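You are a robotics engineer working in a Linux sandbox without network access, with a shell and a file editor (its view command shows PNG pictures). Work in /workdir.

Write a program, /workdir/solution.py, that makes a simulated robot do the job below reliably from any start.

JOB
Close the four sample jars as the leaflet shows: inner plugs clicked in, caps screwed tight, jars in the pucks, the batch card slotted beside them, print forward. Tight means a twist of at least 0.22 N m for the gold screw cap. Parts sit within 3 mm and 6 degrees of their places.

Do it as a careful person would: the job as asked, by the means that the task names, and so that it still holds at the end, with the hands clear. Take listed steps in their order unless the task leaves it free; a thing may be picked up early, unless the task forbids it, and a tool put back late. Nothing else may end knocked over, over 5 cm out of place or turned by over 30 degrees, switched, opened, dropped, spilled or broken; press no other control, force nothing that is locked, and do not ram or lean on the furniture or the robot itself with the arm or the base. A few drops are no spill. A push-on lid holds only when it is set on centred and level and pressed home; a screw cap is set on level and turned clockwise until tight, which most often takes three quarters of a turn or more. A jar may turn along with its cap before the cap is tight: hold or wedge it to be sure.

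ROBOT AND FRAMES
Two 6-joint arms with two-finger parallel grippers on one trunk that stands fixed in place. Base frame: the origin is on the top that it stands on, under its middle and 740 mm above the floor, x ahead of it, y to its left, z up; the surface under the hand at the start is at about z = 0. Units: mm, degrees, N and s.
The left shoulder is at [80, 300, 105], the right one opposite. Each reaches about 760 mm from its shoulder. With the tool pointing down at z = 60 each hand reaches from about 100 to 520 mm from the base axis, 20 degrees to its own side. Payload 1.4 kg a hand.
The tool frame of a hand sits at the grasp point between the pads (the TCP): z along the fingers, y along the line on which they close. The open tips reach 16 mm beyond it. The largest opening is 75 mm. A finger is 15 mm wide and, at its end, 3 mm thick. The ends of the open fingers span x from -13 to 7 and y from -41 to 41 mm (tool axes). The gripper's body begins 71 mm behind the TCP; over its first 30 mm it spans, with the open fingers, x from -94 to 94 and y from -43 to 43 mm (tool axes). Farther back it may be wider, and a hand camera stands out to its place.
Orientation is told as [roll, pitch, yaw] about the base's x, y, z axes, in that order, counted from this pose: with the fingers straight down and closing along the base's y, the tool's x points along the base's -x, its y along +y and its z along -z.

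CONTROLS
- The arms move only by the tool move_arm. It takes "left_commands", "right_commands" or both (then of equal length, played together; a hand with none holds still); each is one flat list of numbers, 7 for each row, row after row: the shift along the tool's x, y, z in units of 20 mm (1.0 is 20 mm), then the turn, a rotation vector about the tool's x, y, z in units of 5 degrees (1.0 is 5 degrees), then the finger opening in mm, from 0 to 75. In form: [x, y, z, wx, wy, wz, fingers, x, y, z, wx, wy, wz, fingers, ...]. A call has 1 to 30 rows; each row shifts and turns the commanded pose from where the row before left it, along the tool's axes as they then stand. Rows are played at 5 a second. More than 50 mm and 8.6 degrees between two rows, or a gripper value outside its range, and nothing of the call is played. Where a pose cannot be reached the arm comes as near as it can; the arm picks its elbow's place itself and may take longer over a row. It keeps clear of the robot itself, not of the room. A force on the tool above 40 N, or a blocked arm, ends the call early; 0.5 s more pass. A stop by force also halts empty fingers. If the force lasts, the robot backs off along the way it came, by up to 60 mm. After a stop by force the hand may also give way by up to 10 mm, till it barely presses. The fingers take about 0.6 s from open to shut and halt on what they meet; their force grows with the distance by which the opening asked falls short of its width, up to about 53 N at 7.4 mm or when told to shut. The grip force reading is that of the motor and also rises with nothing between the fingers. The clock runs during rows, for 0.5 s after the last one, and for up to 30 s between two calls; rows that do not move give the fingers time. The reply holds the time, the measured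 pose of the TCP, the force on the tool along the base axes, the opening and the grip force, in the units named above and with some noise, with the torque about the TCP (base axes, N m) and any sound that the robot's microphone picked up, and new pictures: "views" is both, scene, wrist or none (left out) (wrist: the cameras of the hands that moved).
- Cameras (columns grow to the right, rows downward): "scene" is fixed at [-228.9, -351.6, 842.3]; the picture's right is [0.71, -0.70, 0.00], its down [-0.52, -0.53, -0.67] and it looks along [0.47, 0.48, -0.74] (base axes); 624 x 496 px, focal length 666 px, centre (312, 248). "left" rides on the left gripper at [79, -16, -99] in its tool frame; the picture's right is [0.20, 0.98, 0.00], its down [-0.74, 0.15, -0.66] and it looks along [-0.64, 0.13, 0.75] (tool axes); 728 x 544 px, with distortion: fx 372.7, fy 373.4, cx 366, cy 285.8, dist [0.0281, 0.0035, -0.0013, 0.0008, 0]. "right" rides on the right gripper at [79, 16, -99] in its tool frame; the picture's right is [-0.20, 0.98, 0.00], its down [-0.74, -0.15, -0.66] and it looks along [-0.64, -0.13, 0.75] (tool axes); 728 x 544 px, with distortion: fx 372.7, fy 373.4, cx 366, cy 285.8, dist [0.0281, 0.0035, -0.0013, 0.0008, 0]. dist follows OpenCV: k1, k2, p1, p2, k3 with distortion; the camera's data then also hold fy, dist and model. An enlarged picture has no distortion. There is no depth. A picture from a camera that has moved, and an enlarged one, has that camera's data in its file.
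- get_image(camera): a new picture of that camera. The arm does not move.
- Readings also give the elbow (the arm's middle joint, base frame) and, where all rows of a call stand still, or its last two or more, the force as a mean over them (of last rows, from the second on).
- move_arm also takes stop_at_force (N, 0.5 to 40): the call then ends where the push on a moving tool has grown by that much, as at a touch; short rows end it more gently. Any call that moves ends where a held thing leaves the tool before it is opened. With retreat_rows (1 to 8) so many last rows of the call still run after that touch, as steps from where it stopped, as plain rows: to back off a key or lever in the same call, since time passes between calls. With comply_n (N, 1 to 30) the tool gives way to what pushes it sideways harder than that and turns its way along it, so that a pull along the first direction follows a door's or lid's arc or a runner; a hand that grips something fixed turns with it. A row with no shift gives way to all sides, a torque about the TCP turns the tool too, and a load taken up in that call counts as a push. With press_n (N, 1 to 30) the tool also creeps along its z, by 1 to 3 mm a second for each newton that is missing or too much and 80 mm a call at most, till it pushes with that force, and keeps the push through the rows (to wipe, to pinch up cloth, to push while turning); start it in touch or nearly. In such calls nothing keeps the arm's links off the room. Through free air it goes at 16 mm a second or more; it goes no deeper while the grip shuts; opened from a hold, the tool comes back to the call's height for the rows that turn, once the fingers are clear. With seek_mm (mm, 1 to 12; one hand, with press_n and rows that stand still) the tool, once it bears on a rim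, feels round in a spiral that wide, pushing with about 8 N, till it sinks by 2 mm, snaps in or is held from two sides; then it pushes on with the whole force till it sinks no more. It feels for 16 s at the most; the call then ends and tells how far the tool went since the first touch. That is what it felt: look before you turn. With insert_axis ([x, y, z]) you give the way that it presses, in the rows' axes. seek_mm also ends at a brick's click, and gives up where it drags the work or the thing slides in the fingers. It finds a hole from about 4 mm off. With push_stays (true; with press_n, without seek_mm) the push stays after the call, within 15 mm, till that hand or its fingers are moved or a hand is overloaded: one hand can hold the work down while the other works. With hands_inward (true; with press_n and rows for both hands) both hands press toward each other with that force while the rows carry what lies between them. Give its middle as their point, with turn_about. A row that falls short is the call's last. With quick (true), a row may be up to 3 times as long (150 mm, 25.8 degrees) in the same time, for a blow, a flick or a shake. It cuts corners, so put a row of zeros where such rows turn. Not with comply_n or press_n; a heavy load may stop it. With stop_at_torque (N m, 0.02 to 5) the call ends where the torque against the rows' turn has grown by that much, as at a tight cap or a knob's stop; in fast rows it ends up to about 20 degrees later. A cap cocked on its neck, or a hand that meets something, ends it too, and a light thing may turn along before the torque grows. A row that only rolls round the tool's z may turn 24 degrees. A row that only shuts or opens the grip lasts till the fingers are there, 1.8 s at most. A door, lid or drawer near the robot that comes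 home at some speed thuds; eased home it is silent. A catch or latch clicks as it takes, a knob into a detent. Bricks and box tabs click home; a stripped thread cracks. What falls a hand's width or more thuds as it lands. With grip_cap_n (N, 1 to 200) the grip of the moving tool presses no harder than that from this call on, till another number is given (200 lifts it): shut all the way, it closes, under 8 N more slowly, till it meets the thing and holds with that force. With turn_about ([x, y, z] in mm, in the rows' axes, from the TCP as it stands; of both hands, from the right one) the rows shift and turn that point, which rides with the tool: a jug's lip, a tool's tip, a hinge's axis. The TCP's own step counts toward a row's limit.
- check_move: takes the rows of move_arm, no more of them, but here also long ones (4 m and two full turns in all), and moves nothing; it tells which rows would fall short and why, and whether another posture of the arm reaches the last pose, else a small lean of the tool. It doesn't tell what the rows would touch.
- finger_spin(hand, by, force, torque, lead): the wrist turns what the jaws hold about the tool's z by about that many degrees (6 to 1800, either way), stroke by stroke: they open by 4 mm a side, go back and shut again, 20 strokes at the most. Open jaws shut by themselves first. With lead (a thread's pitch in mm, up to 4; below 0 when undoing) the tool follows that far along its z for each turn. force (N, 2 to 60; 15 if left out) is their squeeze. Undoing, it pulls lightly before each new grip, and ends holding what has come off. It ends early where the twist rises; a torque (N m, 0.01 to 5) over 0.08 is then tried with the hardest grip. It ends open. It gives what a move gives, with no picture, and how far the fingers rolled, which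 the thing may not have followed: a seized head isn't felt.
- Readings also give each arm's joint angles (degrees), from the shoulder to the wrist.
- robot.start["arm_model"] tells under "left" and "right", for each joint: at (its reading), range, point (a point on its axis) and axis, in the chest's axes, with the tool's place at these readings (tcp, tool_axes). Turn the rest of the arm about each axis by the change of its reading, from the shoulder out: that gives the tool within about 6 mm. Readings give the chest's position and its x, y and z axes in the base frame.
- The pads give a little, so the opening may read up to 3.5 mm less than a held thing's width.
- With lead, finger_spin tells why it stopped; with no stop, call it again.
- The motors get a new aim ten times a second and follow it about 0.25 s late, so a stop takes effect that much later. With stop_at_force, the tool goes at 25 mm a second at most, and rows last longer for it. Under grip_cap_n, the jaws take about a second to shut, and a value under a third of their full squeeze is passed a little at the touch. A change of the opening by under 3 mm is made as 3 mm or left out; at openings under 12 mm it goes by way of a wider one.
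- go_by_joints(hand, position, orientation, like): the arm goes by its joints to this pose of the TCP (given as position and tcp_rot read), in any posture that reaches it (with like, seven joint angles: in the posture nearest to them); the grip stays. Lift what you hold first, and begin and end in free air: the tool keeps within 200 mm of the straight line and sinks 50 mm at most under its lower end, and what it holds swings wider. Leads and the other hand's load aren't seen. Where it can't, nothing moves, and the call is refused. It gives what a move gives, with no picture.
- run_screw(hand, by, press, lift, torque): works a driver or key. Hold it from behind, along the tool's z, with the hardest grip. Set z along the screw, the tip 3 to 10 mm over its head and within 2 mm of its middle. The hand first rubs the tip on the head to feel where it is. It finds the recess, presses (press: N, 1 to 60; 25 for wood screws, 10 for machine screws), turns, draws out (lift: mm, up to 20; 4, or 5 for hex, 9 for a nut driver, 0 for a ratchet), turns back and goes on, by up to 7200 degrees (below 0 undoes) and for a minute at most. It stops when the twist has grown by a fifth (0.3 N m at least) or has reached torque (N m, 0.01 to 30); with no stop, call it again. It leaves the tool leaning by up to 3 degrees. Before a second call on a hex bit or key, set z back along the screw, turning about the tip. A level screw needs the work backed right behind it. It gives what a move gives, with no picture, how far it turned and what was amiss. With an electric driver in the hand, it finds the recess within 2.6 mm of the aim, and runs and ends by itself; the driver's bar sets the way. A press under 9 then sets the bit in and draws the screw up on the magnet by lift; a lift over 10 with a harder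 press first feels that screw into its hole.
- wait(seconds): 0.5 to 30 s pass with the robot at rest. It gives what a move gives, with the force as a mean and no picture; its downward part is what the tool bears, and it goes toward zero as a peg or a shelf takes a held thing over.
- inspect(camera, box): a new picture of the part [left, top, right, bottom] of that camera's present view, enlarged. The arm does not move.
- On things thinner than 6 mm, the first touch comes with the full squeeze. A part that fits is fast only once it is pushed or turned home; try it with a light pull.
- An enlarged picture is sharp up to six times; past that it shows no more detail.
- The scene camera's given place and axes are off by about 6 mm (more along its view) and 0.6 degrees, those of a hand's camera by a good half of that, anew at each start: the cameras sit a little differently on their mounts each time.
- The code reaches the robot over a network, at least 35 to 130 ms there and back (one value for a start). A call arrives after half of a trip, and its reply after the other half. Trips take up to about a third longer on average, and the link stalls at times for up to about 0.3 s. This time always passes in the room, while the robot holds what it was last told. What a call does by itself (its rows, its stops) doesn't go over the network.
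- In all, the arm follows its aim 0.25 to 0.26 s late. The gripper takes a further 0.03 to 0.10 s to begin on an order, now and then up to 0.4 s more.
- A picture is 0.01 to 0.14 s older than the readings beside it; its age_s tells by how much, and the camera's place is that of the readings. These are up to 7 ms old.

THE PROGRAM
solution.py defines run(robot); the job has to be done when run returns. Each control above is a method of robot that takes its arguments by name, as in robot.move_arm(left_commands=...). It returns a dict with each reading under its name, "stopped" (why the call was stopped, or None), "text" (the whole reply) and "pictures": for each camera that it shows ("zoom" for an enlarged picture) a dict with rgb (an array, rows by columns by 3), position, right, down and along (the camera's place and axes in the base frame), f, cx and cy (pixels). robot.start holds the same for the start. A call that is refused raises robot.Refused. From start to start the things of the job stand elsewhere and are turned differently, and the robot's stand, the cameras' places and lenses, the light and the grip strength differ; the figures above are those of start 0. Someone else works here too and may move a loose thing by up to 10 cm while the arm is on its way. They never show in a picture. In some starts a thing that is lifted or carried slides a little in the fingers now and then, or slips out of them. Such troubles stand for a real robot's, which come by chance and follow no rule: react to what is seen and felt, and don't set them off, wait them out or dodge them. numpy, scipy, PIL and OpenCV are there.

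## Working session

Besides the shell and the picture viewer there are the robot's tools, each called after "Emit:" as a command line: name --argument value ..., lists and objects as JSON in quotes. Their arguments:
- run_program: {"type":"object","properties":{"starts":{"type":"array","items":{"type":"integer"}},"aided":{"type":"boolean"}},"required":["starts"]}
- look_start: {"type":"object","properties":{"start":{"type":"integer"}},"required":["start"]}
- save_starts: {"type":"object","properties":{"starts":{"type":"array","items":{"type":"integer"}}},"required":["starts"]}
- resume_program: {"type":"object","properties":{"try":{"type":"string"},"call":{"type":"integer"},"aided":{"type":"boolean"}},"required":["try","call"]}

Start 0 reads:
t: 0.0
left_position: [396.7, 296.9, 114.2]
left_tcp_rot: [-0.2, 1.4, -0.1]
left_force: [-0.1, -0.3, 0.1]
left_ft_torque: [-0.02, 0.02, -0.02]
left_width: 74.9
left_finger_force: 0.1
left_joint angles: [0.4, 25.7, 0.0, 75.7, 80.0, 89.8, 0.3]
left_elbow: [194.0, 299.1, 343.0]
right_position: [397.2, -297.3, 121.3]
right_tcp_rot: [0.2, 1.8, 0.1]
right_force: [0.6, 0.1, 0.0]
right_ft_torque: [0.04, 0.01, 0.01]
right_width: 74.9
right_finger_force: 0.0
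right_joint angles: [0.3, 26.3, 0.0, 73.3, 82.2, 89.8, 0.3]
right_elbow: [196.9, -299.1, 341.7]
chest position: [-0.1, -0.0, 104.8]
chest axes: [[1.0, 0.0, 0.0], [0.0, 1.0, 0.0], [0.0, 0.0, 1.0]]
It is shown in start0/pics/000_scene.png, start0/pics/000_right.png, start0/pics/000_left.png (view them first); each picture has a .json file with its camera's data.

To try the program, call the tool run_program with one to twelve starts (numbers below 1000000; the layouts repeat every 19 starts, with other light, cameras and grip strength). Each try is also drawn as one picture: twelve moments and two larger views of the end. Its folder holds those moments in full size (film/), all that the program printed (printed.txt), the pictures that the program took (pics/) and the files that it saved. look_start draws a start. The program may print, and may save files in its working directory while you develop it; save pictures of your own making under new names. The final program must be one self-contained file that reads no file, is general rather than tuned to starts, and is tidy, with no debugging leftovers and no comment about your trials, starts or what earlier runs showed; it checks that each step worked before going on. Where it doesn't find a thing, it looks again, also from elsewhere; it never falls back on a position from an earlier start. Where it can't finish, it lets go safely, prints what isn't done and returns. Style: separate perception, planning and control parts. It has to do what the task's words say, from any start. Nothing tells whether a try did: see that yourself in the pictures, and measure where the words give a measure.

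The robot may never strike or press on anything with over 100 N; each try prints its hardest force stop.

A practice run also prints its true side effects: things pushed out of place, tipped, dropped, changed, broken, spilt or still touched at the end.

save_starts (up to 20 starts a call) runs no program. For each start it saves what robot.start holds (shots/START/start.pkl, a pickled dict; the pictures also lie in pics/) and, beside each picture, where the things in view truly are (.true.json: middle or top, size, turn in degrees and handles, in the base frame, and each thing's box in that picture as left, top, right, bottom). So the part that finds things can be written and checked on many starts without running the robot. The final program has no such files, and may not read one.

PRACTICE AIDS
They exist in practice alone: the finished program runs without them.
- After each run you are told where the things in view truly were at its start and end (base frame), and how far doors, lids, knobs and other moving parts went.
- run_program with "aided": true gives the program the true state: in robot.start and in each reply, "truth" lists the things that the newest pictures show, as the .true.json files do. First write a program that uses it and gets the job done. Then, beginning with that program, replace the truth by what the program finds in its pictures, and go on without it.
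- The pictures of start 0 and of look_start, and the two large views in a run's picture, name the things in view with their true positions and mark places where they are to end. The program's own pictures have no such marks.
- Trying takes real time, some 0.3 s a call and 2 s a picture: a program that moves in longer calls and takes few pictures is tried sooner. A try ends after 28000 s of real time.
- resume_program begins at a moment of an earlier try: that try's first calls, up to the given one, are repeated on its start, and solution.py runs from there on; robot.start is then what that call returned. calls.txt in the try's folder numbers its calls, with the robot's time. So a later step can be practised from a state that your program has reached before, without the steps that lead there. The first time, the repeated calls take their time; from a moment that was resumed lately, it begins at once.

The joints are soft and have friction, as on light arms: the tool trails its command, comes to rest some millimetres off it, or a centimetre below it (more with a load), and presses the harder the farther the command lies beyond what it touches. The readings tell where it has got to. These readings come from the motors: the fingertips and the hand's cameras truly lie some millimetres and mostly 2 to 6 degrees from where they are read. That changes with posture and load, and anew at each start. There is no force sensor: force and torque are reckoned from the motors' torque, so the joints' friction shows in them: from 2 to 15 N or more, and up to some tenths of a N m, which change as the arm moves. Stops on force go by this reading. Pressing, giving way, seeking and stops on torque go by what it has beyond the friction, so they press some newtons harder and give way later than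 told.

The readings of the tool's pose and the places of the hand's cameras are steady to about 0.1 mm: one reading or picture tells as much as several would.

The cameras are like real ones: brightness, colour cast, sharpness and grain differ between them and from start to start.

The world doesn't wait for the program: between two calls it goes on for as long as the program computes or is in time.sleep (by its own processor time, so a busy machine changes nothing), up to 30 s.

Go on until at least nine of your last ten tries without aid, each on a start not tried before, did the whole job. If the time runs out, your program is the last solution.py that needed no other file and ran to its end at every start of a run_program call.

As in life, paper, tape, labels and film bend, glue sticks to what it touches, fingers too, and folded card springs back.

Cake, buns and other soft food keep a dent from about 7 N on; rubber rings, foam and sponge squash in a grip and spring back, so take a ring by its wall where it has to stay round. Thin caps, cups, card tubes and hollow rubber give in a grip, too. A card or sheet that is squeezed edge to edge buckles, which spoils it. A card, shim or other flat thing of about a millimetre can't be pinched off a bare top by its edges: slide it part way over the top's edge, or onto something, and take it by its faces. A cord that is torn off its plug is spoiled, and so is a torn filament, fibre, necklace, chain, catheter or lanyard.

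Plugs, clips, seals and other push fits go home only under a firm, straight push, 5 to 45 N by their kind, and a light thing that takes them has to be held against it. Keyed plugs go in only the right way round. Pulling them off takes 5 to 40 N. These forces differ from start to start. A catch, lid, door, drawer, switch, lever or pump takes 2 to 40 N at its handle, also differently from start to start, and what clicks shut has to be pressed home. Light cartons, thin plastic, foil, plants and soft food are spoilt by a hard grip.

```bash
cd /workdir; ls -laR . | head -50; cat start0/pics/*.json; nproc; free -g; python3 -c "import numpy, scipy, cv2, PIL; print(numpy.__version__, scipy.__version__, cv2.__version__, PIL.__version__)"; python3 --version
```

```text
.:
total 16
drwxr-xr-x  4 agent agent 4096 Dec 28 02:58 .
drwxr-xr-x 22 root  root  4096 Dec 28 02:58 ..
drwxr-xr-x  2 agent agent 4096 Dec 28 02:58 pics
drwxr-xr-x  3 agent agent 4096 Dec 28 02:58 start0

./pics:
total 8
drwxr-xr-x 2 agent agent 4096 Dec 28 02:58 .
drwxr-xr-x 4 agent agent 4096 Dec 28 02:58 ..

./start0:
total 12
drwxr-xr-x 3 agent agent 4096 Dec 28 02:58 .
drwxr-xr-x 4 agent agent 4096 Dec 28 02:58 ..
drwxr-xr-x 2 agent agent 4096 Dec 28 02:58 pics

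./start0/pics:
total 1624
drwxr-xr-x 2 agent agent   4096 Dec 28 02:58 .
drwxr-xr-x 3 agent agent   4096 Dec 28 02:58 ..
-rw-r--r-- 1 agent agent    272 Jan  1  1970 000_left.json
-rw-r--r-- 1 agent agent 586059 Jan  1  1970 000_left.png
-rw-r--r-- 1 agent agent    276 Jan  1  1970 000_right.json
-rw-r--r-- 1 agent agent 562949 Jan  1  1970 000_right.png
-rw-r--r-- 1 agent agent    197 Jan  1  1970 000_scene.json
-rw-r--r-- 1 agent agent 484095 Jan  1  1970 000_scene.png
{"position": [319.9, 280.9, 214.1], "right": [-0.2006, 0.9797, 0.0004], "down": [0.7555, 0.1545, 0.6366], "along": [0.6237, 0.128, -0.7712], "f": 372.7, "cx": 366.0, "cy": 285.8, "fy": 373.4, "dist": [0.0281, 0.0035, -0.0013, 0.0008, 0], "model": "radial", "age_s": 0.042}{"position": [319.8, -281.6, 223.7], "right": [0.2025, 0.9793, -0.0047], "down": [0.7593, -0.1539, 0.6323], "along": [0.6184, -0.1316, -0.7748], "f": 372.7, "cx": 366.0, "cy": 285.8, "fy": 373.4, "dist": [0.0281, 0.0035, -0.0013, 0.0008, 0], "model": "radial", "age_s": 0.057}{"position": [-228.9, -351.6, 842.3], "right": [0.7107, -0.7035, 0.0], "down": [-0.5228, -0.5282, -0.6691], "along": [0.4707, 0.4755, -0.7432], "f": 665.5, "cx": 312.0, "cy": 248.0, "age_s": 0.065}2
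               total        used        free      shared  buff/cache   available
Mem:               3           0           3           0           0           3
Swap:              0           0           0
2.3.5 1.16.1 4.12.0 12.3.0
Python 3.13.15
```

View /workdir/start0/pics/000_scene.png

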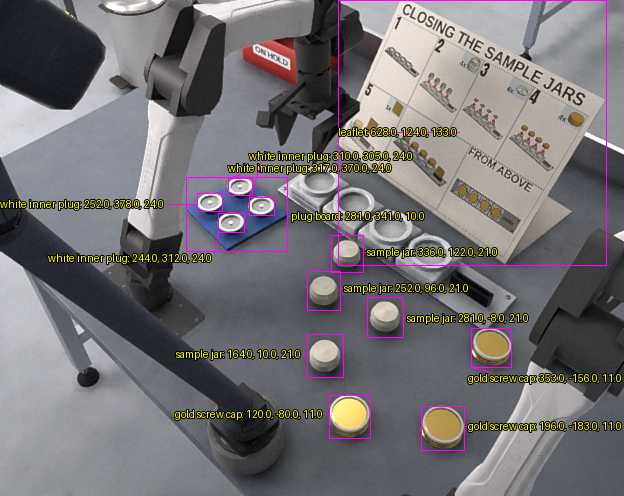

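View /workdir/start0/pics/000_right.png

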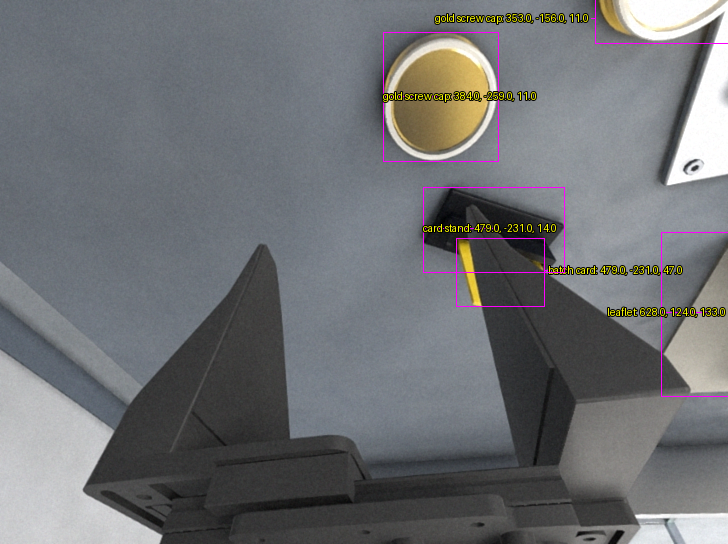

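View /workdir/start0/pics/000_left.png

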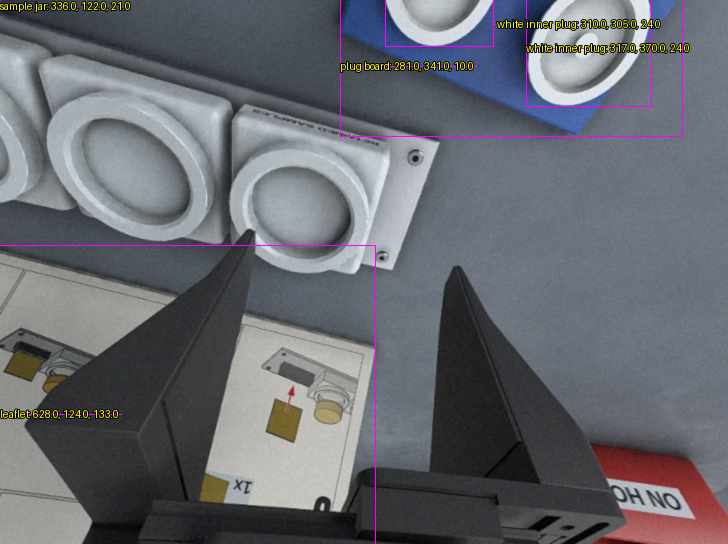

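Emit:
save_starts --starts '[0,1,2,3,4,5,6,7,8,9,10,11,12,13,14,15,16,17,18]'

```text
shots/0: start.pkl, pics/000_scene.true.json, pics/000_right.true.json, pics/000_left.true.json
shots/1: start.pkl, pics/000_scene.true.json, pics/000_right.true.json, pics/000_left.true.json
shots/2: start.pkl, pics/000_scene.true.json, pics/000_right.true.json, pics/000_left.true.json
shots/3: start.pkl, pics/000_scene.true.json, pics/000_right.true.json, pics/000_left.true.json
shots/4: start.pkl, pics/000_scene.true.json, pics/000_right.true.json, pics/000_left.true.json
shots/5: start.pkl, pics/000_scene.true.json, pics/000_right.true.json, pics/000_left.true.json
shots/6: start.pkl, pics/000_scene.true.json, pics/000_right.true.json, pics/000_left.true.json
shots/7: start.pkl, pics/000_scene.true.json, pics/000_right.true.json, pics/000_left.true.json
shots/8: start.pkl, pics/000_scene.true.json, pics/000_right.true.json, pics/000_left.true.json
shots/9: start.pkl, pics/000_scene.true.json, pics/000_right.true.json, pics/000_left.true.json
shots/10: start.pkl, pics/000_scene.true.json, pics/000_right.true.json, pics/000_left.true.json
shots/11: start.pkl, pics/000_scene.true.json, pics/000_right.true.json, pics/000_left.true.json
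shots/12: start.pkl, pics/000_scene.true.json, pics/000_right.true.json, pics/000_left.true.json
shots/13: start.pkl, pics/000_scene.true.json, pics/000_right.true.json, pics/000_left.true.json
shots/14: start.pkl, pics/000_scene.true.json, pics/000_right.true.json, pics/000_left.true.json
shots/15: start.pkl, pics/000_scene.true.json, pics/000_right.true.json, pics/000_left.true.json
shots/16: start.pkl, pics/000_scene.true.json, pics/000_right.true.json, pics/000_left.true.json
shots/17: start.pkl, pics/000_scene.true.json, pics/000_right.true.json, pics/000_left.true.json
shots/18: start.pkl, pics/000_scene.true.json, pics/000_right.true.json, pics/000_left.true.json
```

```bash
cd /workdir; ls shots/0 shots/0/pics; for f in shots/0/pics/*.true.json; do echo $f; cat $f; echo; done; python3 -c "
import pickle
s=pickle.load(open('shots/0/start.pkl','rb'))
for k,v in s.items():
    if k=='pictures':
        for kk,vv in v.items(): print(kk,{a:(b if a!='rgb' else b.shape) for a,b in vv.items()})
    else: print(k,repr(v))
"
```

```text
shots/0:
pics
start.pkl

shots/0/pics:
000_left.json
000_left.png
000_left.true.json
000_right.json
000_right.png
000_right.true.json
000_scene.json
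000_scene.png
000_scene.true.json
shots/0/pics/000_left.true.json
{"time_s": 0.0, "things": [{"name": "sample jar", "centre": [252.0, 96.0, 21.0], "size": [54.0, 54.0, 41.0], "yaw": 75.0, "tilt": 0, "foot_top_z": [0.0, 41.0]}, {"name": "sample jar", "centre": [336.0, 122.0, 21.0], "size": [54.0, 54.0, 41.0], "yaw": -65.0, "tilt": 0, "foot_top_z": [0.0, 41.0], "box": [-27, -10, 7, -7]}, {"name": "sample jar", "centre": [164.0, 10.0, 21.0], "size": [54.0, 54.0, 41.0], "yaw": 106.0, "tilt": 0, "foot_top_z": [0.0, 41.0]}, {"name": "sample jar", "centre": [281.0, -8.0, 21.0], "size": [54.0, 54.0, 41.0], "yaw": -142.0, "tilt": 0, "foot_top_z": [0.0, 41.0]}, {"name": "batch card", "centre": [479.0, -231.0, 47.0], "size": [60.0, 2.0, 70.0], "yaw": -121.0, "tilt": 0, "foot_top_z": [12.0, 82.0]}, {"name": "white inner plug", "centre": [252.0, 378.0, 24.0], "size": [44.0, 44.0, 7.0], "yaw": -96.0, "tilt": 0, "foot_top_z": [20.0, 27.0]}, {"name": "gold screw cap", "centre": [120.0, -80.0, 11.0], "size": [56.0, 56.0, 21.0], "yaw": 8.0, "tilt": 0, "foot_top_z": [0.0, 21.0]}, {"name": "white inner plug", "centre": [244.0, 312.0, 24.0], "size": [44.0, 44.0, 7.0], "yaw": -96.0, "tilt": 0, "foot_top_z": [20.0, 27.0]}, {"name": "gold screw cap", "centre": [196.0, -183.0, 11.0], "size": [56.0, 56.0, 21.0], "yaw": -4.0, "tilt": 0, "foot_top_z": [0.0, 21.0]}, {"name": "white inner plug", "centre": [317.0, 370.0, 24.0], "size": [44.0, 44.0, 7.0], "yaw": -96.0, "tilt": 0, "foot_top_z": [20.0, 27.0], "box": [526, -6, 651, 106]}, {"name": "gold screw cap", "centre": [353.0, -156.0, 11.0], "size": [56.0, 56.0, 21.0], "yaw": -110.0, "tilt": 0, "foot_top_z": [0.0, 21.0]}, {"name": "white inner plug", "centre": [310.0, 305.0, 24.0], "size": [44.0, 44.0, 7.0], "yaw": -96.0, "tilt": 0, "foot_top_z": [20.0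, 27.0], "box": [385, -2, 493, 46]}, {"name": "gold screw cap", "centre": [384.0, -259.0, 11.0], "size": [56.0, 56.0, 21.0], "yaw": 74.0, "tilt": 0, "foot_top_z": [0.0, 21.0]}, {"name": "card stand", "centre": [479.0, -231.0, 14.0], "size": [84.0, 44.0, 28.0], "yaw": -121.0, "tilt": 0, "foot_top_z": [0.0, 28.0]}, {"name": "plug board", "centre": [281.0, 341.0, 10.0], "size": [132.0, 132.0, 20.0], "yaw": -96.0, "tilt": 0, "foot_top_z": [0.0, 20.0], "box": [340, -7, 682, 136]}, {"name": "leaflet", "centre": [628.0, 124.0, 133.0], "size": [420.0, 193.0, 265.0], "yaw": -95.0, "tilt": 0, "foot_top_z": [0.0, 265.0], "box": [-28, 245, 375, 580]}]}
shots/0/pics/000_right.true.json
{"time_s": 0.0, "things": [{"name": "sample jar", "centre": [252.0, 96.0, 21.0], "size": [54.0, 54.0, 41.0], "yaw": 75.0, "tilt": 0, "foot_top_z": [0.0, 41.0]}, {"name": "sample jar", "centre": [336.0, 122.0, 21.0], "size": [54.0, 54.0, 41.0], "yaw": -65.0, "tilt": 0, "foot_top_z": [0.0, 41.0]}, {"name": "sample jar", "centre": [164.0, 10.0, 21.0], "size": [54.0, 54.0, 41.0], "yaw": 106.0, "tilt": 0, "foot_top_z": [0.0, 41.0]}, {"name": "sample jar", "centre": [281.0, -8.0, 21.0], "size": [54.0, 54.0, 41.0], "yaw": -142.0, "tilt": 0, "foot_top_z": [0.0, 41.0]}, {"name": "batch card", "centre": [479.0, -231.0, 47.0], "size": [60.0, 2.0, 70.0], "yaw": -121.0, "tilt": 0, "foot_top_z": [12.0, 82.0], "box": [456, 238, 544, 306]}, {"name": "white inner plug", "centre": [252.0, 378.0, 24.0], "size": [44.0, 44.0, 7.0], "yaw": -96.0, "tilt": 0, "foot_top_z": [20.0, 27.0]}, {"name": "gold screw cap", "centre": [120.0, -80.0, 11.0], "size": [56.0, 56.0, 21.0], "yaw": 8.0, "tilt": 0, "foot_top_z": [0.0, 21.0]}, {"name": "white inner plug", "centre": [244.0, 312.0, 24.0], "size": [44.0, 44.0, 7.0], "yaw": -96.0, "tilt":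 0, "foot_top_z": [20.0, 27.0]}, {"name": "gold screw cap", "centre": [196.0, -183.0, 11.0], "size": [56.0, 56.0, 21.0], "yaw": -4.0, "tilt": 0, "foot_top_z": [0.0, 21.0]}, {"name": "white inner plug", "centre": [317.0, 370.0, 24.0], "size": [44.0, 44.0, 7.0], "yaw": -96.0, "tilt": 0, "foot_top_z": [20.0, 27.0]}, {"name": "gold screw cap", "centre": [353.0, -156.0, 11.0], "size": [56.0, 56.0, 21.0], "yaw": -110.0, "tilt": 0, "foot_top_z": [0.0, 21.0], "box": [595, -11, 747, 43]}, {"name": "white inner plug", "centre": [310.0, 305.0, 24.0], "size": [44.0, 44.0, 7.0], "yaw": -96.0, "tilt": 0, "foot_top_z": [20.0, 27.0]}, {"name": "gold screw cap", "centre": [384.0, -259.0, 11.0], "size": [56.0, 56.0, 21.0], "yaw": 74.0, "tilt": 0, "foot_top_z": [0.0, 21.0], "box": [383, 32, 498, 161]}, {"name": "card stand", "centre": [479.0, -231.0, 14.0], "size": [84.0, 44.0, 28.0], "yaw": -121.0, "tilt": 0, "foot_top_z": [0.0, 28.0], "box": [423, 187, 564, 272]}, {"name": "plug board", "centre": [281.0, 341.0, 10.0], "size": [132.0, 132.0, 20.0], "yaw": -96.0, "tilt": 0, "foot_top_z": [0.0, 20.0]}, {"name": "leaflet", "centre": [628.0, 124.0, 133.0], "size": [420.0, 193.0, 265.0], "yaw": -95.0, "tilt": 0, "foot_top_z": [0.0, 265.0], "box": [661, 232, 755, 396]}]}
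shots/0/pics/000_scene.true.json
{"time_s": 0.0, "things": [{"name": "sample jar", "centre": [252.0, 96.0, 21.0], "size": [54.0, 54.0, 41.0], "yaw": 75.0, "tilt": 0, "foot_top_z": [0.0, 41.0], "box": [307, 271, 340, 310]}, {"name": "sample jar", "centre": [336.0, 122.0, 21.0], "size": [54.0, 54.0, 41.0], "yaw": -65.0, "tilt": 0, "foot_top_z": [0.0, 41.0], "box": [331, 235, 363, 272]}, {"name": "sample jar", "centre": [164.0, 10.0, 21.0], "size": [54.0, 54.0, 41.0], "yaw": 106.0, "tilt": 0, "foot_top_z": [0.0, 41.0], "box": [307, 334, 343, 377]}, {"name": "sample jar", "centre": [281.0, -8.0, 21.0], "size": [54.0, 54.0, 41.0], "yaw": -142.0, "tilt": 0, "foot_top_z": [0.0, 41.0], "box": [367, 297, 403, 337]}, {"name": "batch card", "centre": [479.0, -231.0, 47.0], "size": [60.0, 2.0, 70.0], "yaw": -121.0, "tilt": 0, "foot_top_z": [12.0, 82.0]}, {"name": "white inner plug", "centre": [252.0, 378.0, 24.0], "size": [44.0, 44.0, 7.0], "yaw": -96.0, "tilt": 0, "foot_top_z": [20.0, 27.0], "box": [197, 193, 222, 211]}, {"name": "gold screw cap", "centre": [120.0, -80.0, 11.0], "size": [56.0, 56.0, 21.0], "yaw": 8.0, "tilt": 0, "foot_top_z": [0.0, 21.0], "box": [329, 395, 370, 438]}, {"name": "white inner plug", "centre": [244.0, 312.0, 24.0], "size": [44.0, 44.0, 7.0], "yaw": -96.0, "tilt": 0, "foot_top_z": [20.0, 27.0], "box": [218, 213, 244, 232]}, {"name": "gold screw cap", "centre": [196.0, -183.0, 11.0], "size": [56.0, 56.0, 21.0], "yaw": -4.0, "tilt": 0, "foot_top_z": [0.0, 21.0], "box": [421, 406, 464, 450]}, {"name": "white inner plug", "centre": [317.0, 370.0, 24.0], "size": [44.0, 44.0, 7.0], "yaw": -96.0, "tilt": 0, "foot_top_z": [20.0, 27.0], "box": [228, 178, 252, 195]}, {"name": "gold screw cap", "centre": [353.0, -156.0, 11.0], "size": [56.0, 56.0, 21.0], "yaw": -110.0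, "tilt": 0, "foot_top_z": [0.0, 21.0], "box": [471, 328, 511, 367]}, {"name": "white inner plug", "centre": [310.0, 305.0, 24.0], "size": [44.0, 44.0, 7.0], "yaw": -96.0, "tilt": 0, "foot_top_z": [20.0, 27.0], "box": [249, 197, 274, 215]}, {"name": "gold screw cap", "centre": [384.0, -259.0, 11.0], "size": [56.0, 56.0, 21.0], "yaw": 74.0, "tilt": 0, "foot_top_z": [0.0, 21.0]}, {"name": "card stand", "centre": [479.0, -231.0, 14.0], "size": [84.0, 44.0, 28.0], "yaw": -121.0, "tilt": 0, "foot_top_z": [0.0, 28.0]}, {"name": "plug board", "centre": [281.0, 341.0, 10.0], "size": [132.0, 132.0, 20.0], "yaw": -96.0, "tilt": 0, "foot_top_z": [0.0, 20.0], "box": [186, 177, 287, 251]}, {"name": "leaflet", "centre": [628.0, 124.0, 133.0], "size": [420.0, 193.0, 265.0], "yaw": -95.0, "tilt": 0, "foot_top_z": [0.0, 265.0], "box": [338, 0, 606, 265]}]}
stopped None
text 't: 0.0\nleft_position: [396.7, 296.9, 114.2]\nleft_tcp_rot: [-0.2, 1.4, -0.1]\nleft_force: [-0.1, -0.3, 0.1]\nleft_ft_torque: [-0.02, 0.02, -0.02]\nleft_width: 74.9\nleft_finger_force: 0.1\nleft_joint angles: [0.4, 25.7, 0.0, 75.7, 80.0, 89.8, 0.3]\nleft_elbow: [194.0, 299.1, 343.0]\nright_position: [397.2, -297.3, 121.3]\nright_tcp_rot: [0.2, 1.8, 0.1]\nright_force: [0.6, 0.1, 0.0]\nright_ft_torque: [0.04, 0.01, 0.01]\nright_width: 74.9\nright_finger_force: 0.0\nright_joint angles: [0.3, 26.3, 0.0, 73.3, 82.2, 89.8, 0.3]\nright_elbow: [196.9, -299.1, 341.7]\nchest position: [-0.1, -0.0, 104.8]\nchest axes: [[1.0, 0.0, 0.0], [0.0, 1.0, 0.0], [0.0, 0.0, 1.0]]'
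t 0.0
left_position [396.7, 296.9, 114.2]
left_tcp_rot [-0.2, 1.4, -0.1]
left_force [-0.1, -0.3, 0.1]
left_ft_torque [-0.02, 0.02, -0.02]
left_width 74.9
left_finger_force 0.1
left_joint angles [0.4, 25.7, 0.0, 75.7, 80.0, 89.8, 0.3]
left_elbow [194.0, 299.1, 343.0]
right_position [397.2, -297.3, 121.3]
right_tcp_rot [0.2, 1.8, 0.1]
right_force [0.6, 0.1, 0.0]
right_ft_torque [0.04, 0.01, 0.01]
right_width 74.9
right_finger_force 0.0
right_joint angles [0.3, 26.3, 0.0, 73.3, 82.2, 89.8, 0.3]
right_elbow [196.9, -299.1, 341.7]
chest position [-0.1, -0.0, 104.8]
chest axes [[1.0, 0.0, 0.0], [0.0, 1.0, 0.0], [0.0, 0.0, 1.0]]
scene {'position': array([-228.9, -351.6,  842.3]), 'right': array([ 0.7107, -0.7035,  0.    ]), 'down': array([-0.5228, -0.5282, -0.6691]), 'along': array([ 0.4707,  0.4755, -0.7432]), 'f': 665.5, 'cx': 312.0, 'cy': 248.0, 'age_s': 0.065, 'rgb': (496, 624, 3)}
right {'position': array([ 319.8, -281.6,  223.7]), 'right': array([ 0.2025,  0.9793, -0.0047]), 'down': array([ 0.7593, -0.1539,  0.6323]), 'along': array([ 0.6184, -0.1316, -0.7748]), 'f': 372.7, 'cx': 366.0, 'cy': 285.8, 'fy': 373.4, 'dist': array([ 0.0281,  0.0035, -0.0013,  0.0008,  0.    ]), 'model': 'radial', 'age_s': 0.057, 'rgb': (544, 728, 3)}
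left {'position': array([319.9, 280.9, 214.1]), 'right': array([-2.006e-01,  9.797e-01,  4.000e-04]), 'down': array([0.7555, 0.1545, 0.6366]), 'along': array([ 0.6237,  0.128 , -0.7712]), 'f': 372.7, 'cx': 366.0, 'cy': 285.8, 'fy': 373.4, 'dist': array([ 0.0281,  0.0035, -0.0013,  0.0008,  0.    ]), 'model': 'radial', 'age_s': 0.042, 'rgb': (544, 728, 3)}
arm_model {'left': {'at': [0.36, 25.69, 0.0, 75.73, 79.98, 89.76, 0.28], 'range': [[-148.0, 173.0], [-88.0, 118.0], [0.0, 0.0], [2.0, 175.0], [-88.0, 88.0], [2.0, 178.0], [-118.0, 118.0]], 'point': [[60.0, 300.0, -40.9], [80.0, 299.8, 0.0], [80.0, 299.8, 0.0], [194.5, 299.1, 237.9], [446.5, 297.6, 248.2], [484.2, 297.3, 173.3], [443.8, 297.5, 139.0]], 'axis': [[0.0, 0.0, -1.0], [0.0063, 1.0, 0.0], [0.0, 0.0, 0.0], [0.0063, 1.0, 0.0], [0.0063, 1.0, 0.0], [0.9997, -0.0063, -0.0245], [0.0245, 0.004, 0.9997]], 'slides': [False, False, False, False, False, False, False], 'tcp': [396.6, 297.0, 9.1], 'tool_axes': [[-0.9997, 0.0013, 0.0245], [0.0012, 1.0, -0.0041], [-0.0245, -0.004, -0.9997]]}, 'right': {'at': [0.34, 26.33, 0.0, 73.26, 82.19, 89.82, 0.27], 'range': [[-148.0, 173.0], [-88.0, 118.0], [0.0, 0.0], [2.0, 175.0], [-88.0, 88.0], [2.0, 178.0], [-118.0, 118.0]], 'point': [[60.0, -300.0, -40.9], [80.0, -299.9, 0.0], [80.0, -299.9, 0.0], [197.1, -299.2, 236.6], [448.7, -297.7, 255.0], [485.8, -297.5, 179.8], [445.3, -297.6, 145.7]], 'axis': [[0.0, 0.0, 1.0], [-0.0059, 1.0, 0.0], [0.0, 0.0, 0.0], [-0.0059, 1.0, 0.0], [-0.0059, 1.0, 0.0], [-0.9995, -0.0059, 0.0311], [-0.0311, 0.003, -0.9995]], 'slides': [False, False, False, False, False, False, False], 'tcp': [397.2, -297.3, 16.2], 'tool_axes': [[-0.9995, -0.0012, 0.0311], [-0.0011, 1.0, 0.003], [-0.0311, 0.003, -0.9995]]}}
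```

```bash
cd /workdir; mkdir -p dev v; cat > dev/mont.py <<'E'
import sys
from PIL import Image, ImageDraw
def mont(files, out, cols=3, scale=1.0, labels=None):
    ims=[Image.open(f).convert('RGB') if isinstance(f,str) else (Image.fromarray(f) if not isinstance(f,Image.Image) else f) for f in files]
    w=int(max(i.width for i in ims)*scale); h=int(max(i.height for i in ims)*scale)
    rows=(len(ims)+cols-1)//cols
    M=Image.new('RGB',(w*cols,h*rows))
    for k,i in enumerate(ims):
        i=i.resize((int(i.width*scale),int(i.height*scale)),Image.LANCZOS)
        d=ImageDraw.Draw(i); 
        lab=labels[k] if labels else (files[k][-30:] if isinstance(files[k],str) else str(k))
        d.text((3,3),lab,fill=(255,0,0))
        M.paste(i,((k%cols)*w,(k//cols)*h))
    M.save(out)
if __name__=='__main__':
    mont(sys.argv[4:],sys.argv[1],int(sys.argv[2]),float(sys.argv[3]))
E
python3 dev/mont.py v/a.png 3 1.0 shots/{1,2,3,4,5,6}/pics/000_scene.png
python3 - <<'E'
import json,pickle,numpy as np
for s in range(19):
    T=json.load(open(f'shots/{s}/pics/000_scene.true.json'))['things']
    st=pickle.load(open(f'shots/{s}/start.pkl','rb'))
    print('==',s,st['pictures']['scene']['position'],st['pictures']['scene']['f'],st['left_position'],st['right_position'],st['chest position'])
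    d={}
    for t in T: d.setdefault(t['name'],[]).append(t)
    for n,l in d.items():
        print('  ',n,l[0]['size'],[(int(t['centre'][0]),int(t['centre'][1]))+((int(t['yaw']),) if len(l)==1 else ()) for t in l], l[0]['foot_top_z'])
E
```

```text
== 0 [-228.9 -351.6  842.3] 665.5 [396.7, 296.9, 114.2] [397.2, -297.3, 121.3] [-0.1, -0.0, 104.8]
   sample jar [54.0, 54.0, 41.0] [(252, 96), (336, 122), (164, 10), (281, -8)] [0.0, 41.0]
   batch card [60.0, 2.0, 70.0] [(479, -231, -121)] [12.0, 82.0]
   white inner plug [44.0, 44.0, 7.0] [(252, 378), (244, 312), (317, 370), (310, 305)] [20.0, 27.0]
   gold screw cap [56.0, 56.0, 21.0] [(120, -80), (196, -183), (353, -156), (384, -259)] [0.0, 21.0]
   card stand [84.0, 44.0, 28.0] [(479, -231, -121)] [0.0, 28.0]
   plug board [132.0, 132.0, 20.0] [(281, 341, -96)] [0.0, 20.0]
   leaflet [420.0, 193.0, 265.0] [(628, 124, -95)] [0.0, 265.0]
== 1 [137.7 903.8 766.3] 524.8 [396.2, 296.8, 113.9] [397.7, -297.5, 121.1] [0.1, -0.1, 104.9]
   sample jar [54.0, 54.0, 41.0] [(251, 345), (338, 294), (239, 227), (326, 185)] [0.0, 41.0]
   batch card [60.0, 2.0, 70.0] [(495, -6, -113)] [12.0, 82.0]
   white inner plug [44.0, 44.0, 7.0] [(205, 538), (231, 478), (266, 564), (292, 503)] [20.0, 27.0]
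   gold screw cap [56.0, 56.0, 21.0] [(137, 192), (135, -6), (237, 78), (352, 27)] [0.0, 21.0]
   leaflet [420.0, 193.0, 265.0] [(662, 338, -96)] [0.0, 265.0]
   plug board [132.0, 132.0, 20.0] [(248, 521, -67)] [0.0, 20.0]
   card stand [84.0, 44.0, 28.0] [(495, -6, -113)] [0.0, 28.0]
== 2 [-191.4  323.   866.4] 657.2 [398.2, 296.8, 102.5] [398.0, -297.5, 125.4] [-0.0, -0.1, 105.0]
   sample jar [54.0, 54.0, 41.0] [(216, 106), (311, 50), (167, -12), (277, -41)] [0.0, 41.0]
   batch card [60.0, 2.0, 70.0] [(516, -274, -67)] [12.0, 82.0]
   white inner plug [44.0, 44.0, 7.0] [(197, 266), (197, 200), (263, 266), (263, 200)] [20.0, 27.0]
   gold screw cap [56.0, 56.0, 21.0] [(132, -141), (165, -323), (315, -196), (214, -207)] [0.0, 21.0]
   card stand [84.0, 44.0, 28.0] [(516, -274, -67)] [0.0, 28.0]
   plug board [132.0, 132.0, 20.0] [(230, 233, -90)] [0.0, 20.0]
   leaflet [420.0, 193.0, 265.0] [(632, 48, -81)] [0.0, 265.0]
== 3 [-561.  -630.  1386.8] 681.4 [397.2, 296.6, 115.5] [395.8, -297.0, 122.8] [-0.0, -0.1, 105.0]
   sample jar [54.0, 54.0, 41.0] [(204, 78), (308, 48), (178, -29), (273, -57)] [0.0, 41.0]
   batch card [60.0, 2.0, 70.0] [(426, -315, -83)] [12.0, 82.0]
   white inner plug [44.0, 44.0, 7.0] [(271, 302), (237, 246), (327, 268), (293, 212)] [20.0, 27.0]
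   gold screw cap [56.0, 56.0, 21.0] [(229, -149), (319, -149), (294, -266)] [0.0, 21.0]
   card stand [84.0, 44.0, 28.0] [(426, -315, -83)] [0.0, 28.0]
   plug board [132.0, 132.0, 20.0] [(282, 257, -121)] [0.0, 20.0]
   leaflet [420.0, 193.0, 265.0] [(640, -58, -105)] [0.0, 265.0]
   red tote [200.0, 140.0, 90.0] [(700, 520, -86)] [0.0, 90.0]
== 4 [  -83.2 -1220.   1180.3] 681.4 [396.9, 297.0, 120.2] [398.9, -297.0, 126.3] [-0.0, 0.0, 105.1]
   sample jar [54.0, 54.0, 41.0] [(255, -38), (337, 15), (219, 68), (342, -109)] [0.0, 41.0]
   batch card [60.0, 2.0, 70.0] [(475, -299, -67)] [12.0, 82.0]
   white inner plug [44.0, 44.0, 7.0] [(231, 263), (222, 198), (296, 255), (288, 190)] [20.0, 27.0]
   gold screw cap [56.0, 56.0, 21.0] [(181, -172), (197, -296), (296, -205), (372, -314)] [0.0, 21.0]
   card stand [84.0, 44.0, 28.0] [(475, -299, -67)] [0.0, 28.0]
   plug board [132.0, 132.0, 20.0] [(259, 226, -97)] [0.0, 20.0]
   leaflet [420.0, 193.0, 265.0] [(625, 128, -72)] [0.0, 265.0]
== 5 [190.4 946.6 725.7] 552.1 [398.3, 296.9, 110.4] [398.2, -297.2, 120.3] [0.1, 0.1, 104.9]
   sample jar [54.0, 54.0, 41.0] [(201, 360), (342, 305), (224, 206), (301, 146)] [0.0, 41.0]
   batch card [60.0, 2.0, 70.0] [(500, -28, -115)] [12.0, 82.0]
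   white inner plug [44.0, 44.0, 7.0] [(224, 517), (234, 452), (290, 526), (299, 461)] [20.0, 27.0]
   gold screw cap [56.0, 56.0, 21.0] [(216, 55), (222, -83), (330, 38), (314, -104)] [0.0, 21.0]
   leaflet [420.0, 193.0, 265.0] [(659, 280, -110)] [0.0, 265.0]
   plug board [132.0, 132.0, 20.0] [(262, 489, -82)] [0.0, 20.0]
   card stand [84.0, 44.0, 28.0] [(500, -28, -115)] [0.0, 28.0]
== 6 [  29.7  101.6 1132.9] 510.0 [397.1, 297.0, 127.3] [398.6, -297.9, 128.0] [-0.1, -0.0, 104.9]
   sample jar [54.0, 54.0, 41.0] [(197, 430), (347, 325), (167, 280), (302, 211)] [0.0, 41.0]
   batch card [60.0, 2.0, 70.0] [(429, -45, -80)] [12.0, 82.0]
   white inner plug [44.0, 44.0, 7.0] [(297, 617), (275, 554), (360, 594), (337, 532)] [20.0, 27.0]
   gold screw cap [56.0, 56.0, 21.0] [(123, 176), (213, -1), (229, 133), (312, 20)] [0.0, 21.0]
   leaflet [420.0, 193.0, 265.0] [(640, 380, -96)] [0.0, 265.0]
   card stand [84.0, 44.0, 28.0] [(429, -45, -80)] [0.0, 28.0]
   plug board [132.0, 132.0, 20.0] [(316, 575, -110)] [0.0, 20.0]
== 7 [  55.4 -502.1  830.4] 559.7 [394.5, 297.1, 112.6] [398.7, -296.9, 119.3] [-0.0, 0.1, 104.9]
   sample jar [54.0, 54.0, 41.0] [(259, 249), (338, 312), (207, 338), (333, 142)] [0.0, 41.0]
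   batch card [60.0, 2.0, 70.0] [(437, -64, -100)] [12.0, 82.0]
   white inner plug [44.0, 44.0, 7.0] [(249, 530), (252, 464), (315, 532), (317, 466)] [20.0, 27.0]
   gold screw cap [56.0, 56.0, 21.0] [(106, 86), (203, 49), (310, 51), (266, -69)] [0.0, 21.0]
   plug board [132.0, 132.0, 20.0] [(283, 498, -88)] [0.0, 20.0]
   card stand [84.0, 44.0, 28.0] [(437, -64, -100)] [0.0, 28.0]
   leaflet [420.0, 193.0, 265.0] [(661, 231, -84)] [0.0, 265.0]
== 8 [ -261.9 -1177.3  1180.3] 681.4 [398.2, 297.0, 113.4] [397.7, -297.2, 120.0] [-0.1, -0.1, 105.0]
   sample jar [54.0, 54.0, 41.0] [(121, 81), (240, 110), (112, -8), (226, -71)] [0.0, 41.0]
   batch card [60.0, 2.0, 70.0] [(384, -273, -69)] [12.0, 82.0]
   white inner plug [44.0, 44.0, 7.0] [(200, 343), (185, 279), (264, 329), (250, 264)] [20.0, 27.0]
   gold screw cap [56.0, 56.0, 21.0] [(75, -136), (151, -327), (228, -165), (237, -312)] [0.0, 21.0]
   card stand [84.0, 44.0, 28.0] [(384, -273, -69)] [0.0, 28.0]
   plug board [132.0, 132.0, 20.0] [(225, 304, -103)] [0.0, 20.0]
   leaflet [420.0, 193.0, 265.0] [(570, 114, -82)] [0.0, 265.0]
== 9 [-619.8  665.  1499.9] 681.4 [397.1, 296.9, 106.4] [398.7, -297.5, 119.3] [0.1, 0.1, 105.1]
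   sample jar [54.0, 54.0, 41.0] [(220, 300), (327, 321), (125, 178), (231, 213)] [0.0, 41.0]
   batch card [60.0, 2.0, 70.0] [(454, -53, -55)] [12.0, 82.0]
   white inner plug [44.0, 44.0, 7.0] [(263, 553), (251, 489), (328, 541), (315, 476)] [20.0, 27.0]
   gold screw cap [56.0, 56.0, 21.0] [(174, 66), (95, 42), (301, 87), (214, -87)] [0.0, 21.0]
   leaflet [420.0, 193.0, 265.0] [(647, 343, -74)] [0.0, 265.0]
   plug board [132.0, 132.0, 20.0] [(289, 515, -101)] [0.0, 20.0]
   card stand [84.0, 44.0, 28.0] [(454, -53, -55)] [0.0, 28.0]
== 10 [-499.9  754.3 1429.7] 681.4 [399.2, 297.1, 118.6] [397.6, -297.3, 120.8] [0.0, 0.1, 105.0]
   sample jar [54.0, 54.0, 41.0] [(191, 123), (273, 122), (152, 19), (328, 0)] [0.0, 41.0]
   batch card [60.0, 2.0, 70.0] [(434, -208, -64)] [12.0, 82.0]
   white inner plug [44.0, 44.0, 7.0] [(259, 414), (241, 351), (322, 396), (304, 333)] [20.0, 27.0]
   gold screw cap [56.0, 56.0, 21.0] [(187, -81), (190, -241), (288, -92), (320, -239)] [0.0, 21.0]
   card stand [84.0, 44.0, 28.0] [(434, -208, -64)] [0.0, 28.0]
   plug board [132.0, 132.0, 20.0] [(282, 374, -106)] [0.0, 20.0]
   leaflet [420.0, 193.0, 265.0] [(636, 56, -83)] [0.0, 265.0]
== 11 [-411.6  721.2 1424.9] 681.4 [396.7, 297.1, 113.6] [397.4, -297.1, 120.3] [0.1, 0.0, 105.0]
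   sample jar [54.0, 54.0, 41.0] [(216, 39), (326, 70), (209, -69), (307, -28)] [0.0, 41.0]
   batch card [60.0, 2.0, 70.0] [(453, -309, -126)] [12.0, 82.0]
   white inner plug [44.0, 44.0, 7.0] [(268, 308), (266, 242), (334, 306), (332, 240)] [20.0, 27.0]
   gold screw cap [56.0, 56.0, 21.0] [(251, -208), (249, -378), (313, -110), (348, -290)] [0.0, 21.0]
   card stand [84.0, 44.0, 28.0] [(453, -309, -126)] [0.0, 28.0]
   plug board [132.0, 132.0, 20.0] [(300, 274, -92)] [0.0, 20.0]
   leaflet [420.0, 193.0, 265.0] [(668, -60, -88)] [0.0, 265.0]
== 12 [-507.3 -663.6  923.5] 681.4 [397.6, 297.3, 113.4] [398.0, -297.3, 120.3] [0.2, 0.0, 105.2]
   sample jar [54.0, 54.0, 41.0] [(305, 202), (325, 110), (170, 30), (285, 5)] [0.0, 41.0]
   batch card [60.0, 2.0, 70.0] [(537, -208, -75)] [12.0, 82.0]
   white inner plug [44.0, 44.0, 7.0] [(193, 363), (210, 300), (256, 381), (274, 317)] [20.0, 27.0]
   gold screw cap [56.0, 56.0, 21.0] [(119, -160), (234, -152), (328, -131), (339, -244)] [0.0, 21.0]
   card stand [84.0, 44.0, 28.0] [(537, -208, -75)] [0.0, 28.0]
   plug board [132.0, 132.0, 20.0] [(233, 340, -74)] [0.0, 20.0]
   leaflet [420.0, 193.0, 265.0] [(642, 168, -97)] [0.0, 265.0]
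== 13 [ -55.5 -332.   883.5] 583.3 [394.6, 296.5, 112.8] [398.5, -296.6, 119.5] [0.2, -0.1, 105.0]
   sample jar [54.0, 54.0, 41.0] [(295, 91), (303, 207), (119, 110), (296, -7)] [0.0, 41.0]
   batch card [60.0, 2.0, 70.0] [(450, -233, -112)] [12.0, 82.0]
   white inner plug [44.0, 44.0, 7.0] [(276, 398), (257, 335), (339, 379), (320, 316)] [20.0, 27.0]
   gold screw cap [56.0, 56.0, 21.0] [(182, -62), (126, -173), (276, -86), (222, -180)] [0.0, 21.0]
   card stand [84.0, 44.0, 28.0] [(450, -233, -112)] [0.0, 28.0]
   plug board [132.0, 132.0, 20.0] [(298, 357, -107)] [0.0, 20.0]
   leaflet [420.0, 193.0, 265.0] [(649, 95, -89)] [0.0, 265.0]
== 14 [-206.2 -258.6  873.1] 650.9 [187.1, 628.0, 112.7] [397.9, -297.3, 119.9] [0.0, -0.0, 105.1]
   sample jar [54.0, 54.0, 41.0] [(234, 332), (292, 241), (178, 173), (316, 138)] [0.0, 41.0]
   batch card [60.0, 2.0, 70.0] [(514, -51, -92)] [12.0, 82.0]
   white inner plug [44.0, 44.0, 7.0] [(268, 521), (244, 460), (329, 496), (305, 435)] [20.0, 27.0]
   gold screw cap [56.0, 56.0, 21.0] [(222, 88), (116, 77), (352, -3), (216, -100)] [0.0, 21.0]
   plug board [132.0, 132.0, 20.0] [(286, 478, -112)] [0.0, 20.0]
   card stand [84.0, 44.0, 28.0] [(514, -51, -92)] [0.0, 28.0]
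== 15 [-2.0000e-01 -8.6660e+02  1.0613e+03] 681.4 [398.1, 296.9, 113.1] [398.0, -297.2, 120.5] [-0.1, 0.1, 105.0]
   sample jar [54.0, 54.0, 41.0] [(245, 99), (169, 66)] [0.0, 41.0]
   batch card [60.0, 2.0, 70.0] [(481, -341, -74)] [12.0, 82.0]
   white inner plug [44.0, 44.0, 7.0] [(253, 308), (254, 242), (319, 309), (320, 243)] [20.0, 27.0]
   gold screw cap [56.0, 56.0, 21.0] [(178, -104), (265, -375), (280, -182), (378, -315)] [0.0, 21.0]
   card stand [84.0, 44.0, 28.0] [(481, -341, -74)] [0.0, 28.0]
   plug board [132.0, 132.0, 20.0] [(287, 276, -89)] [0.0, 20.0]
   leaflet [420.0, 193.0, 265.0] [(617, 83, -80)] [0.0, 265.0]
   red tote [200.0, 140.0, 90.0] [(700, 520, -86)] [0.0, 90.0]
== 16 [-483.2 -758.1 1437.9] 681.4 [396.9, 297.2, 112.7] [398.2, -297.1, 120.1] [-0.1, -0.0, 104.9]
   sample jar [54.0, 54.0, 41.0] [(217, 106), (300, 65), (204, -22), (321, -49)] [0.0, 41.0]
   batch card [60.0, 2.0, 70.0] [(537, -290, -97)] [12.0, 82.0]
   white inner plug [44.0, 44.0, 7.0] [(193, 264), (192, 198), (259, 264), (258, 198)] [20.0, 27.0]
   gold screw cap [56.0, 56.0, 21.0] [(209, -203), (175, -313), (435, -311)] [0.0, 21.0]
   card stand [84.0, 44.0, 28.0] [(537, -290, -97)] [0.0, 28.0]
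   plug board [132.0, 132.0, 20.0] [(225, 231, -90)] [0.0, 20.0]
   leaflet [420.0, 193.0, 265.0] [(596, 0, -90)] [0.0, 265.0]
   red tote [200.0, 140.0, 90.0] [(700, 520, -86)] [0.0, 90.0]
== 17 [-373.6  701.2 1491.1] 681.4 [396.7, 296.7, 119.6] [398.8, -297.1, 125.9] [0.0, -0.0, 104.9]
   sample jar [54.0, 54.0, 41.0] [(164, 140), (290, 93), (123, 49), (304, 11)] [0.0, 41.0]
   batch card [60.0, 2.0, 70.0] [(459, -244, -112)] [12.0, 82.0]
   white inner plug [44.0, 44.0, 7.0] [(217, 322), (229, 257), (282, 334), (294, 269)] [20.0, 27.0]
   gold screw cap [56.0, 56.0, 21.0] [(214, -149), (104, -108), (341, -107), (336, -193)] [0.0, 21.0]
   card stand [84.0, 44.0, 28.0] [(459, -244, -112)] [0.0, 28.0]
   plug board [132.0, 132.0, 20.0] [(256, 295, -80)] [0.0, 20.0]
   leaflet [420.0, 193.0, 265.0] [(661, 45, -85)] [0.0, 265.0]
== 18 [-507.  -750.3  797.1] 681.4 [398.3, 297.5, 117.6] [398.3, -297.3, 120.2] [-0.1, 0.1, 105.0]
   sample jar [54.0, 54.0, 41.0] [(138, 125), (303, 139), (175, 34), (310, -22)] [0.0, 41.0]
   batch card [60.0, 2.0, 70.0] [(541, -206, -96)] [12.0, 82.0]
   white inner plug [44.0, 44.0, 7.0] [(236, 336), (246, 271), (301, 347), (312, 282)] [20.0, 27.0]
   gold screw cap [56.0, 56.0, 21.0] [(221, -106), (452, -190), (386, -310)] [0.0, 21.0]
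   plug board [132.0, 132.0, 20.0] [(274, 309, -81)] [0.0, 20.0]
   card stand [84.0, 44.0, 28.0] [(541, -206, -96)] [0.0, 28.0]
   leaflet [420.0, 193.0, 265.0] [(652, 132, -110)] [0.0, 265.0]
```

View /workdir/v/a.png

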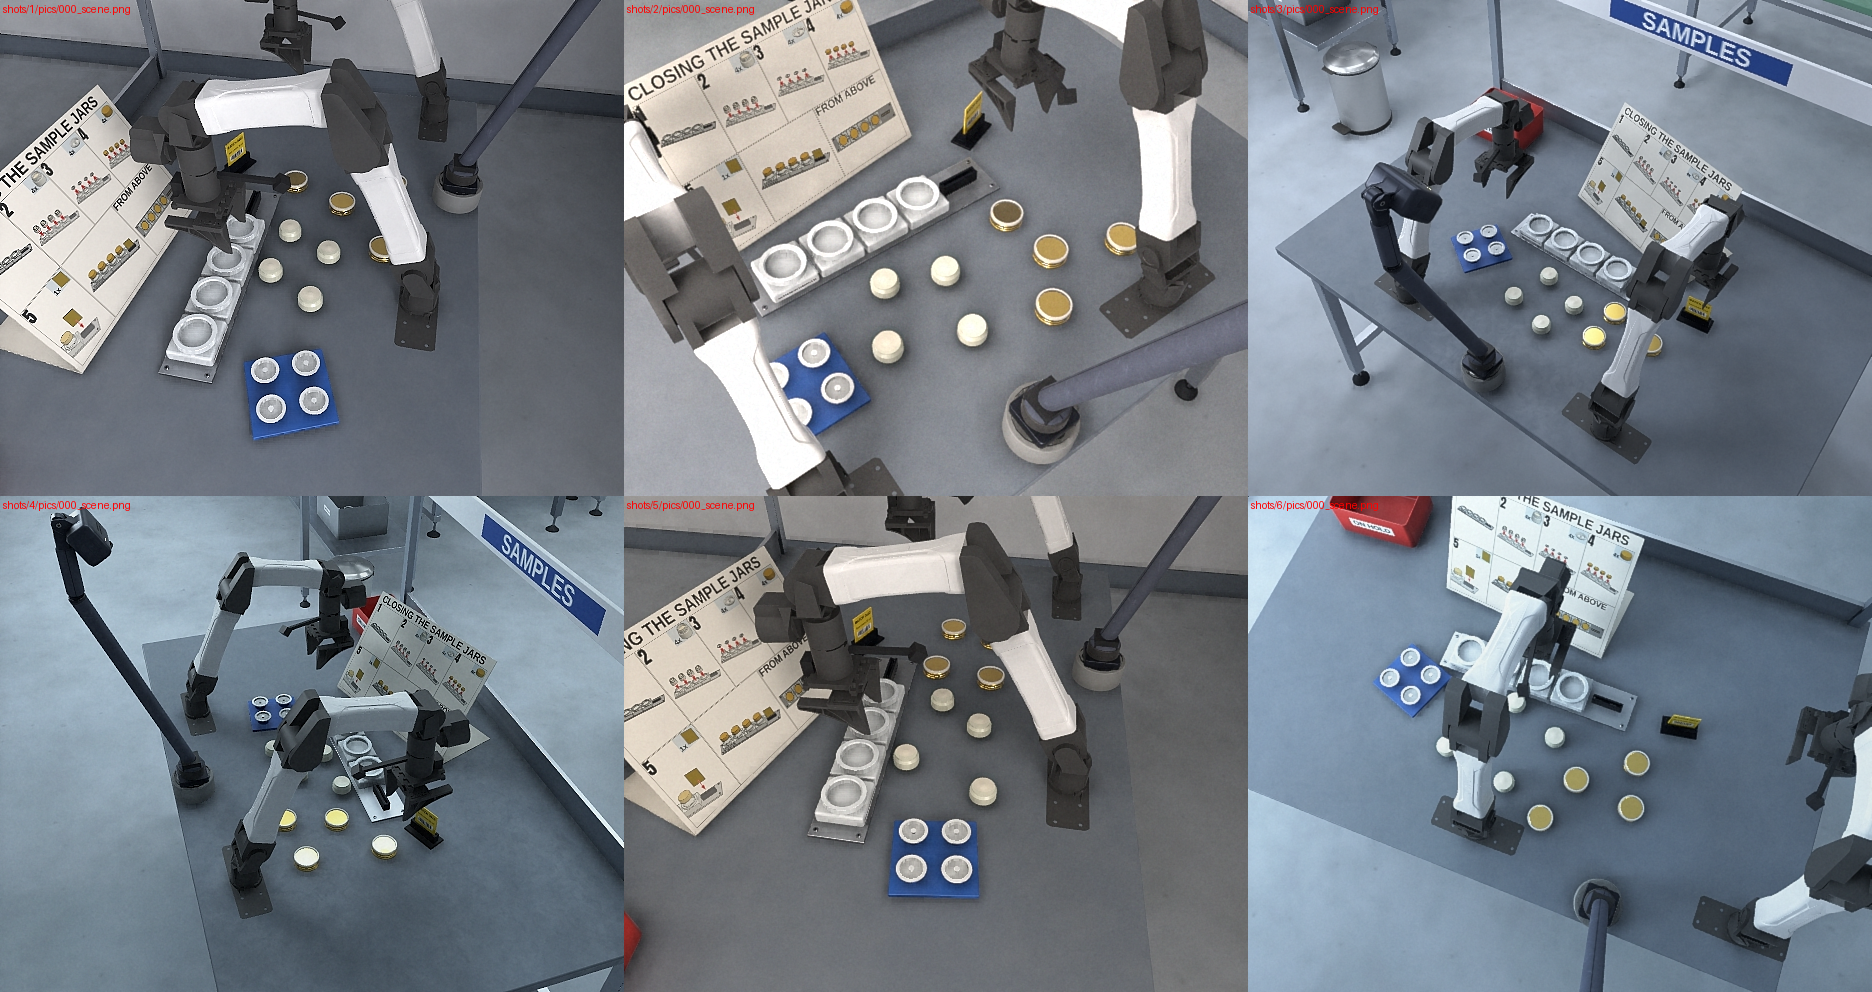

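```bash
cd /workdir; python3 dev/mont.py v/a.png 3 1.0 shots/{7,8,9,10,11,12}/pics/000_scene.png; python3 dev/mont.py v/b.png 3 1.0 shots/{13,14,15,16,17,18}/pics/000_scene.png
```

```text
(no output)
```

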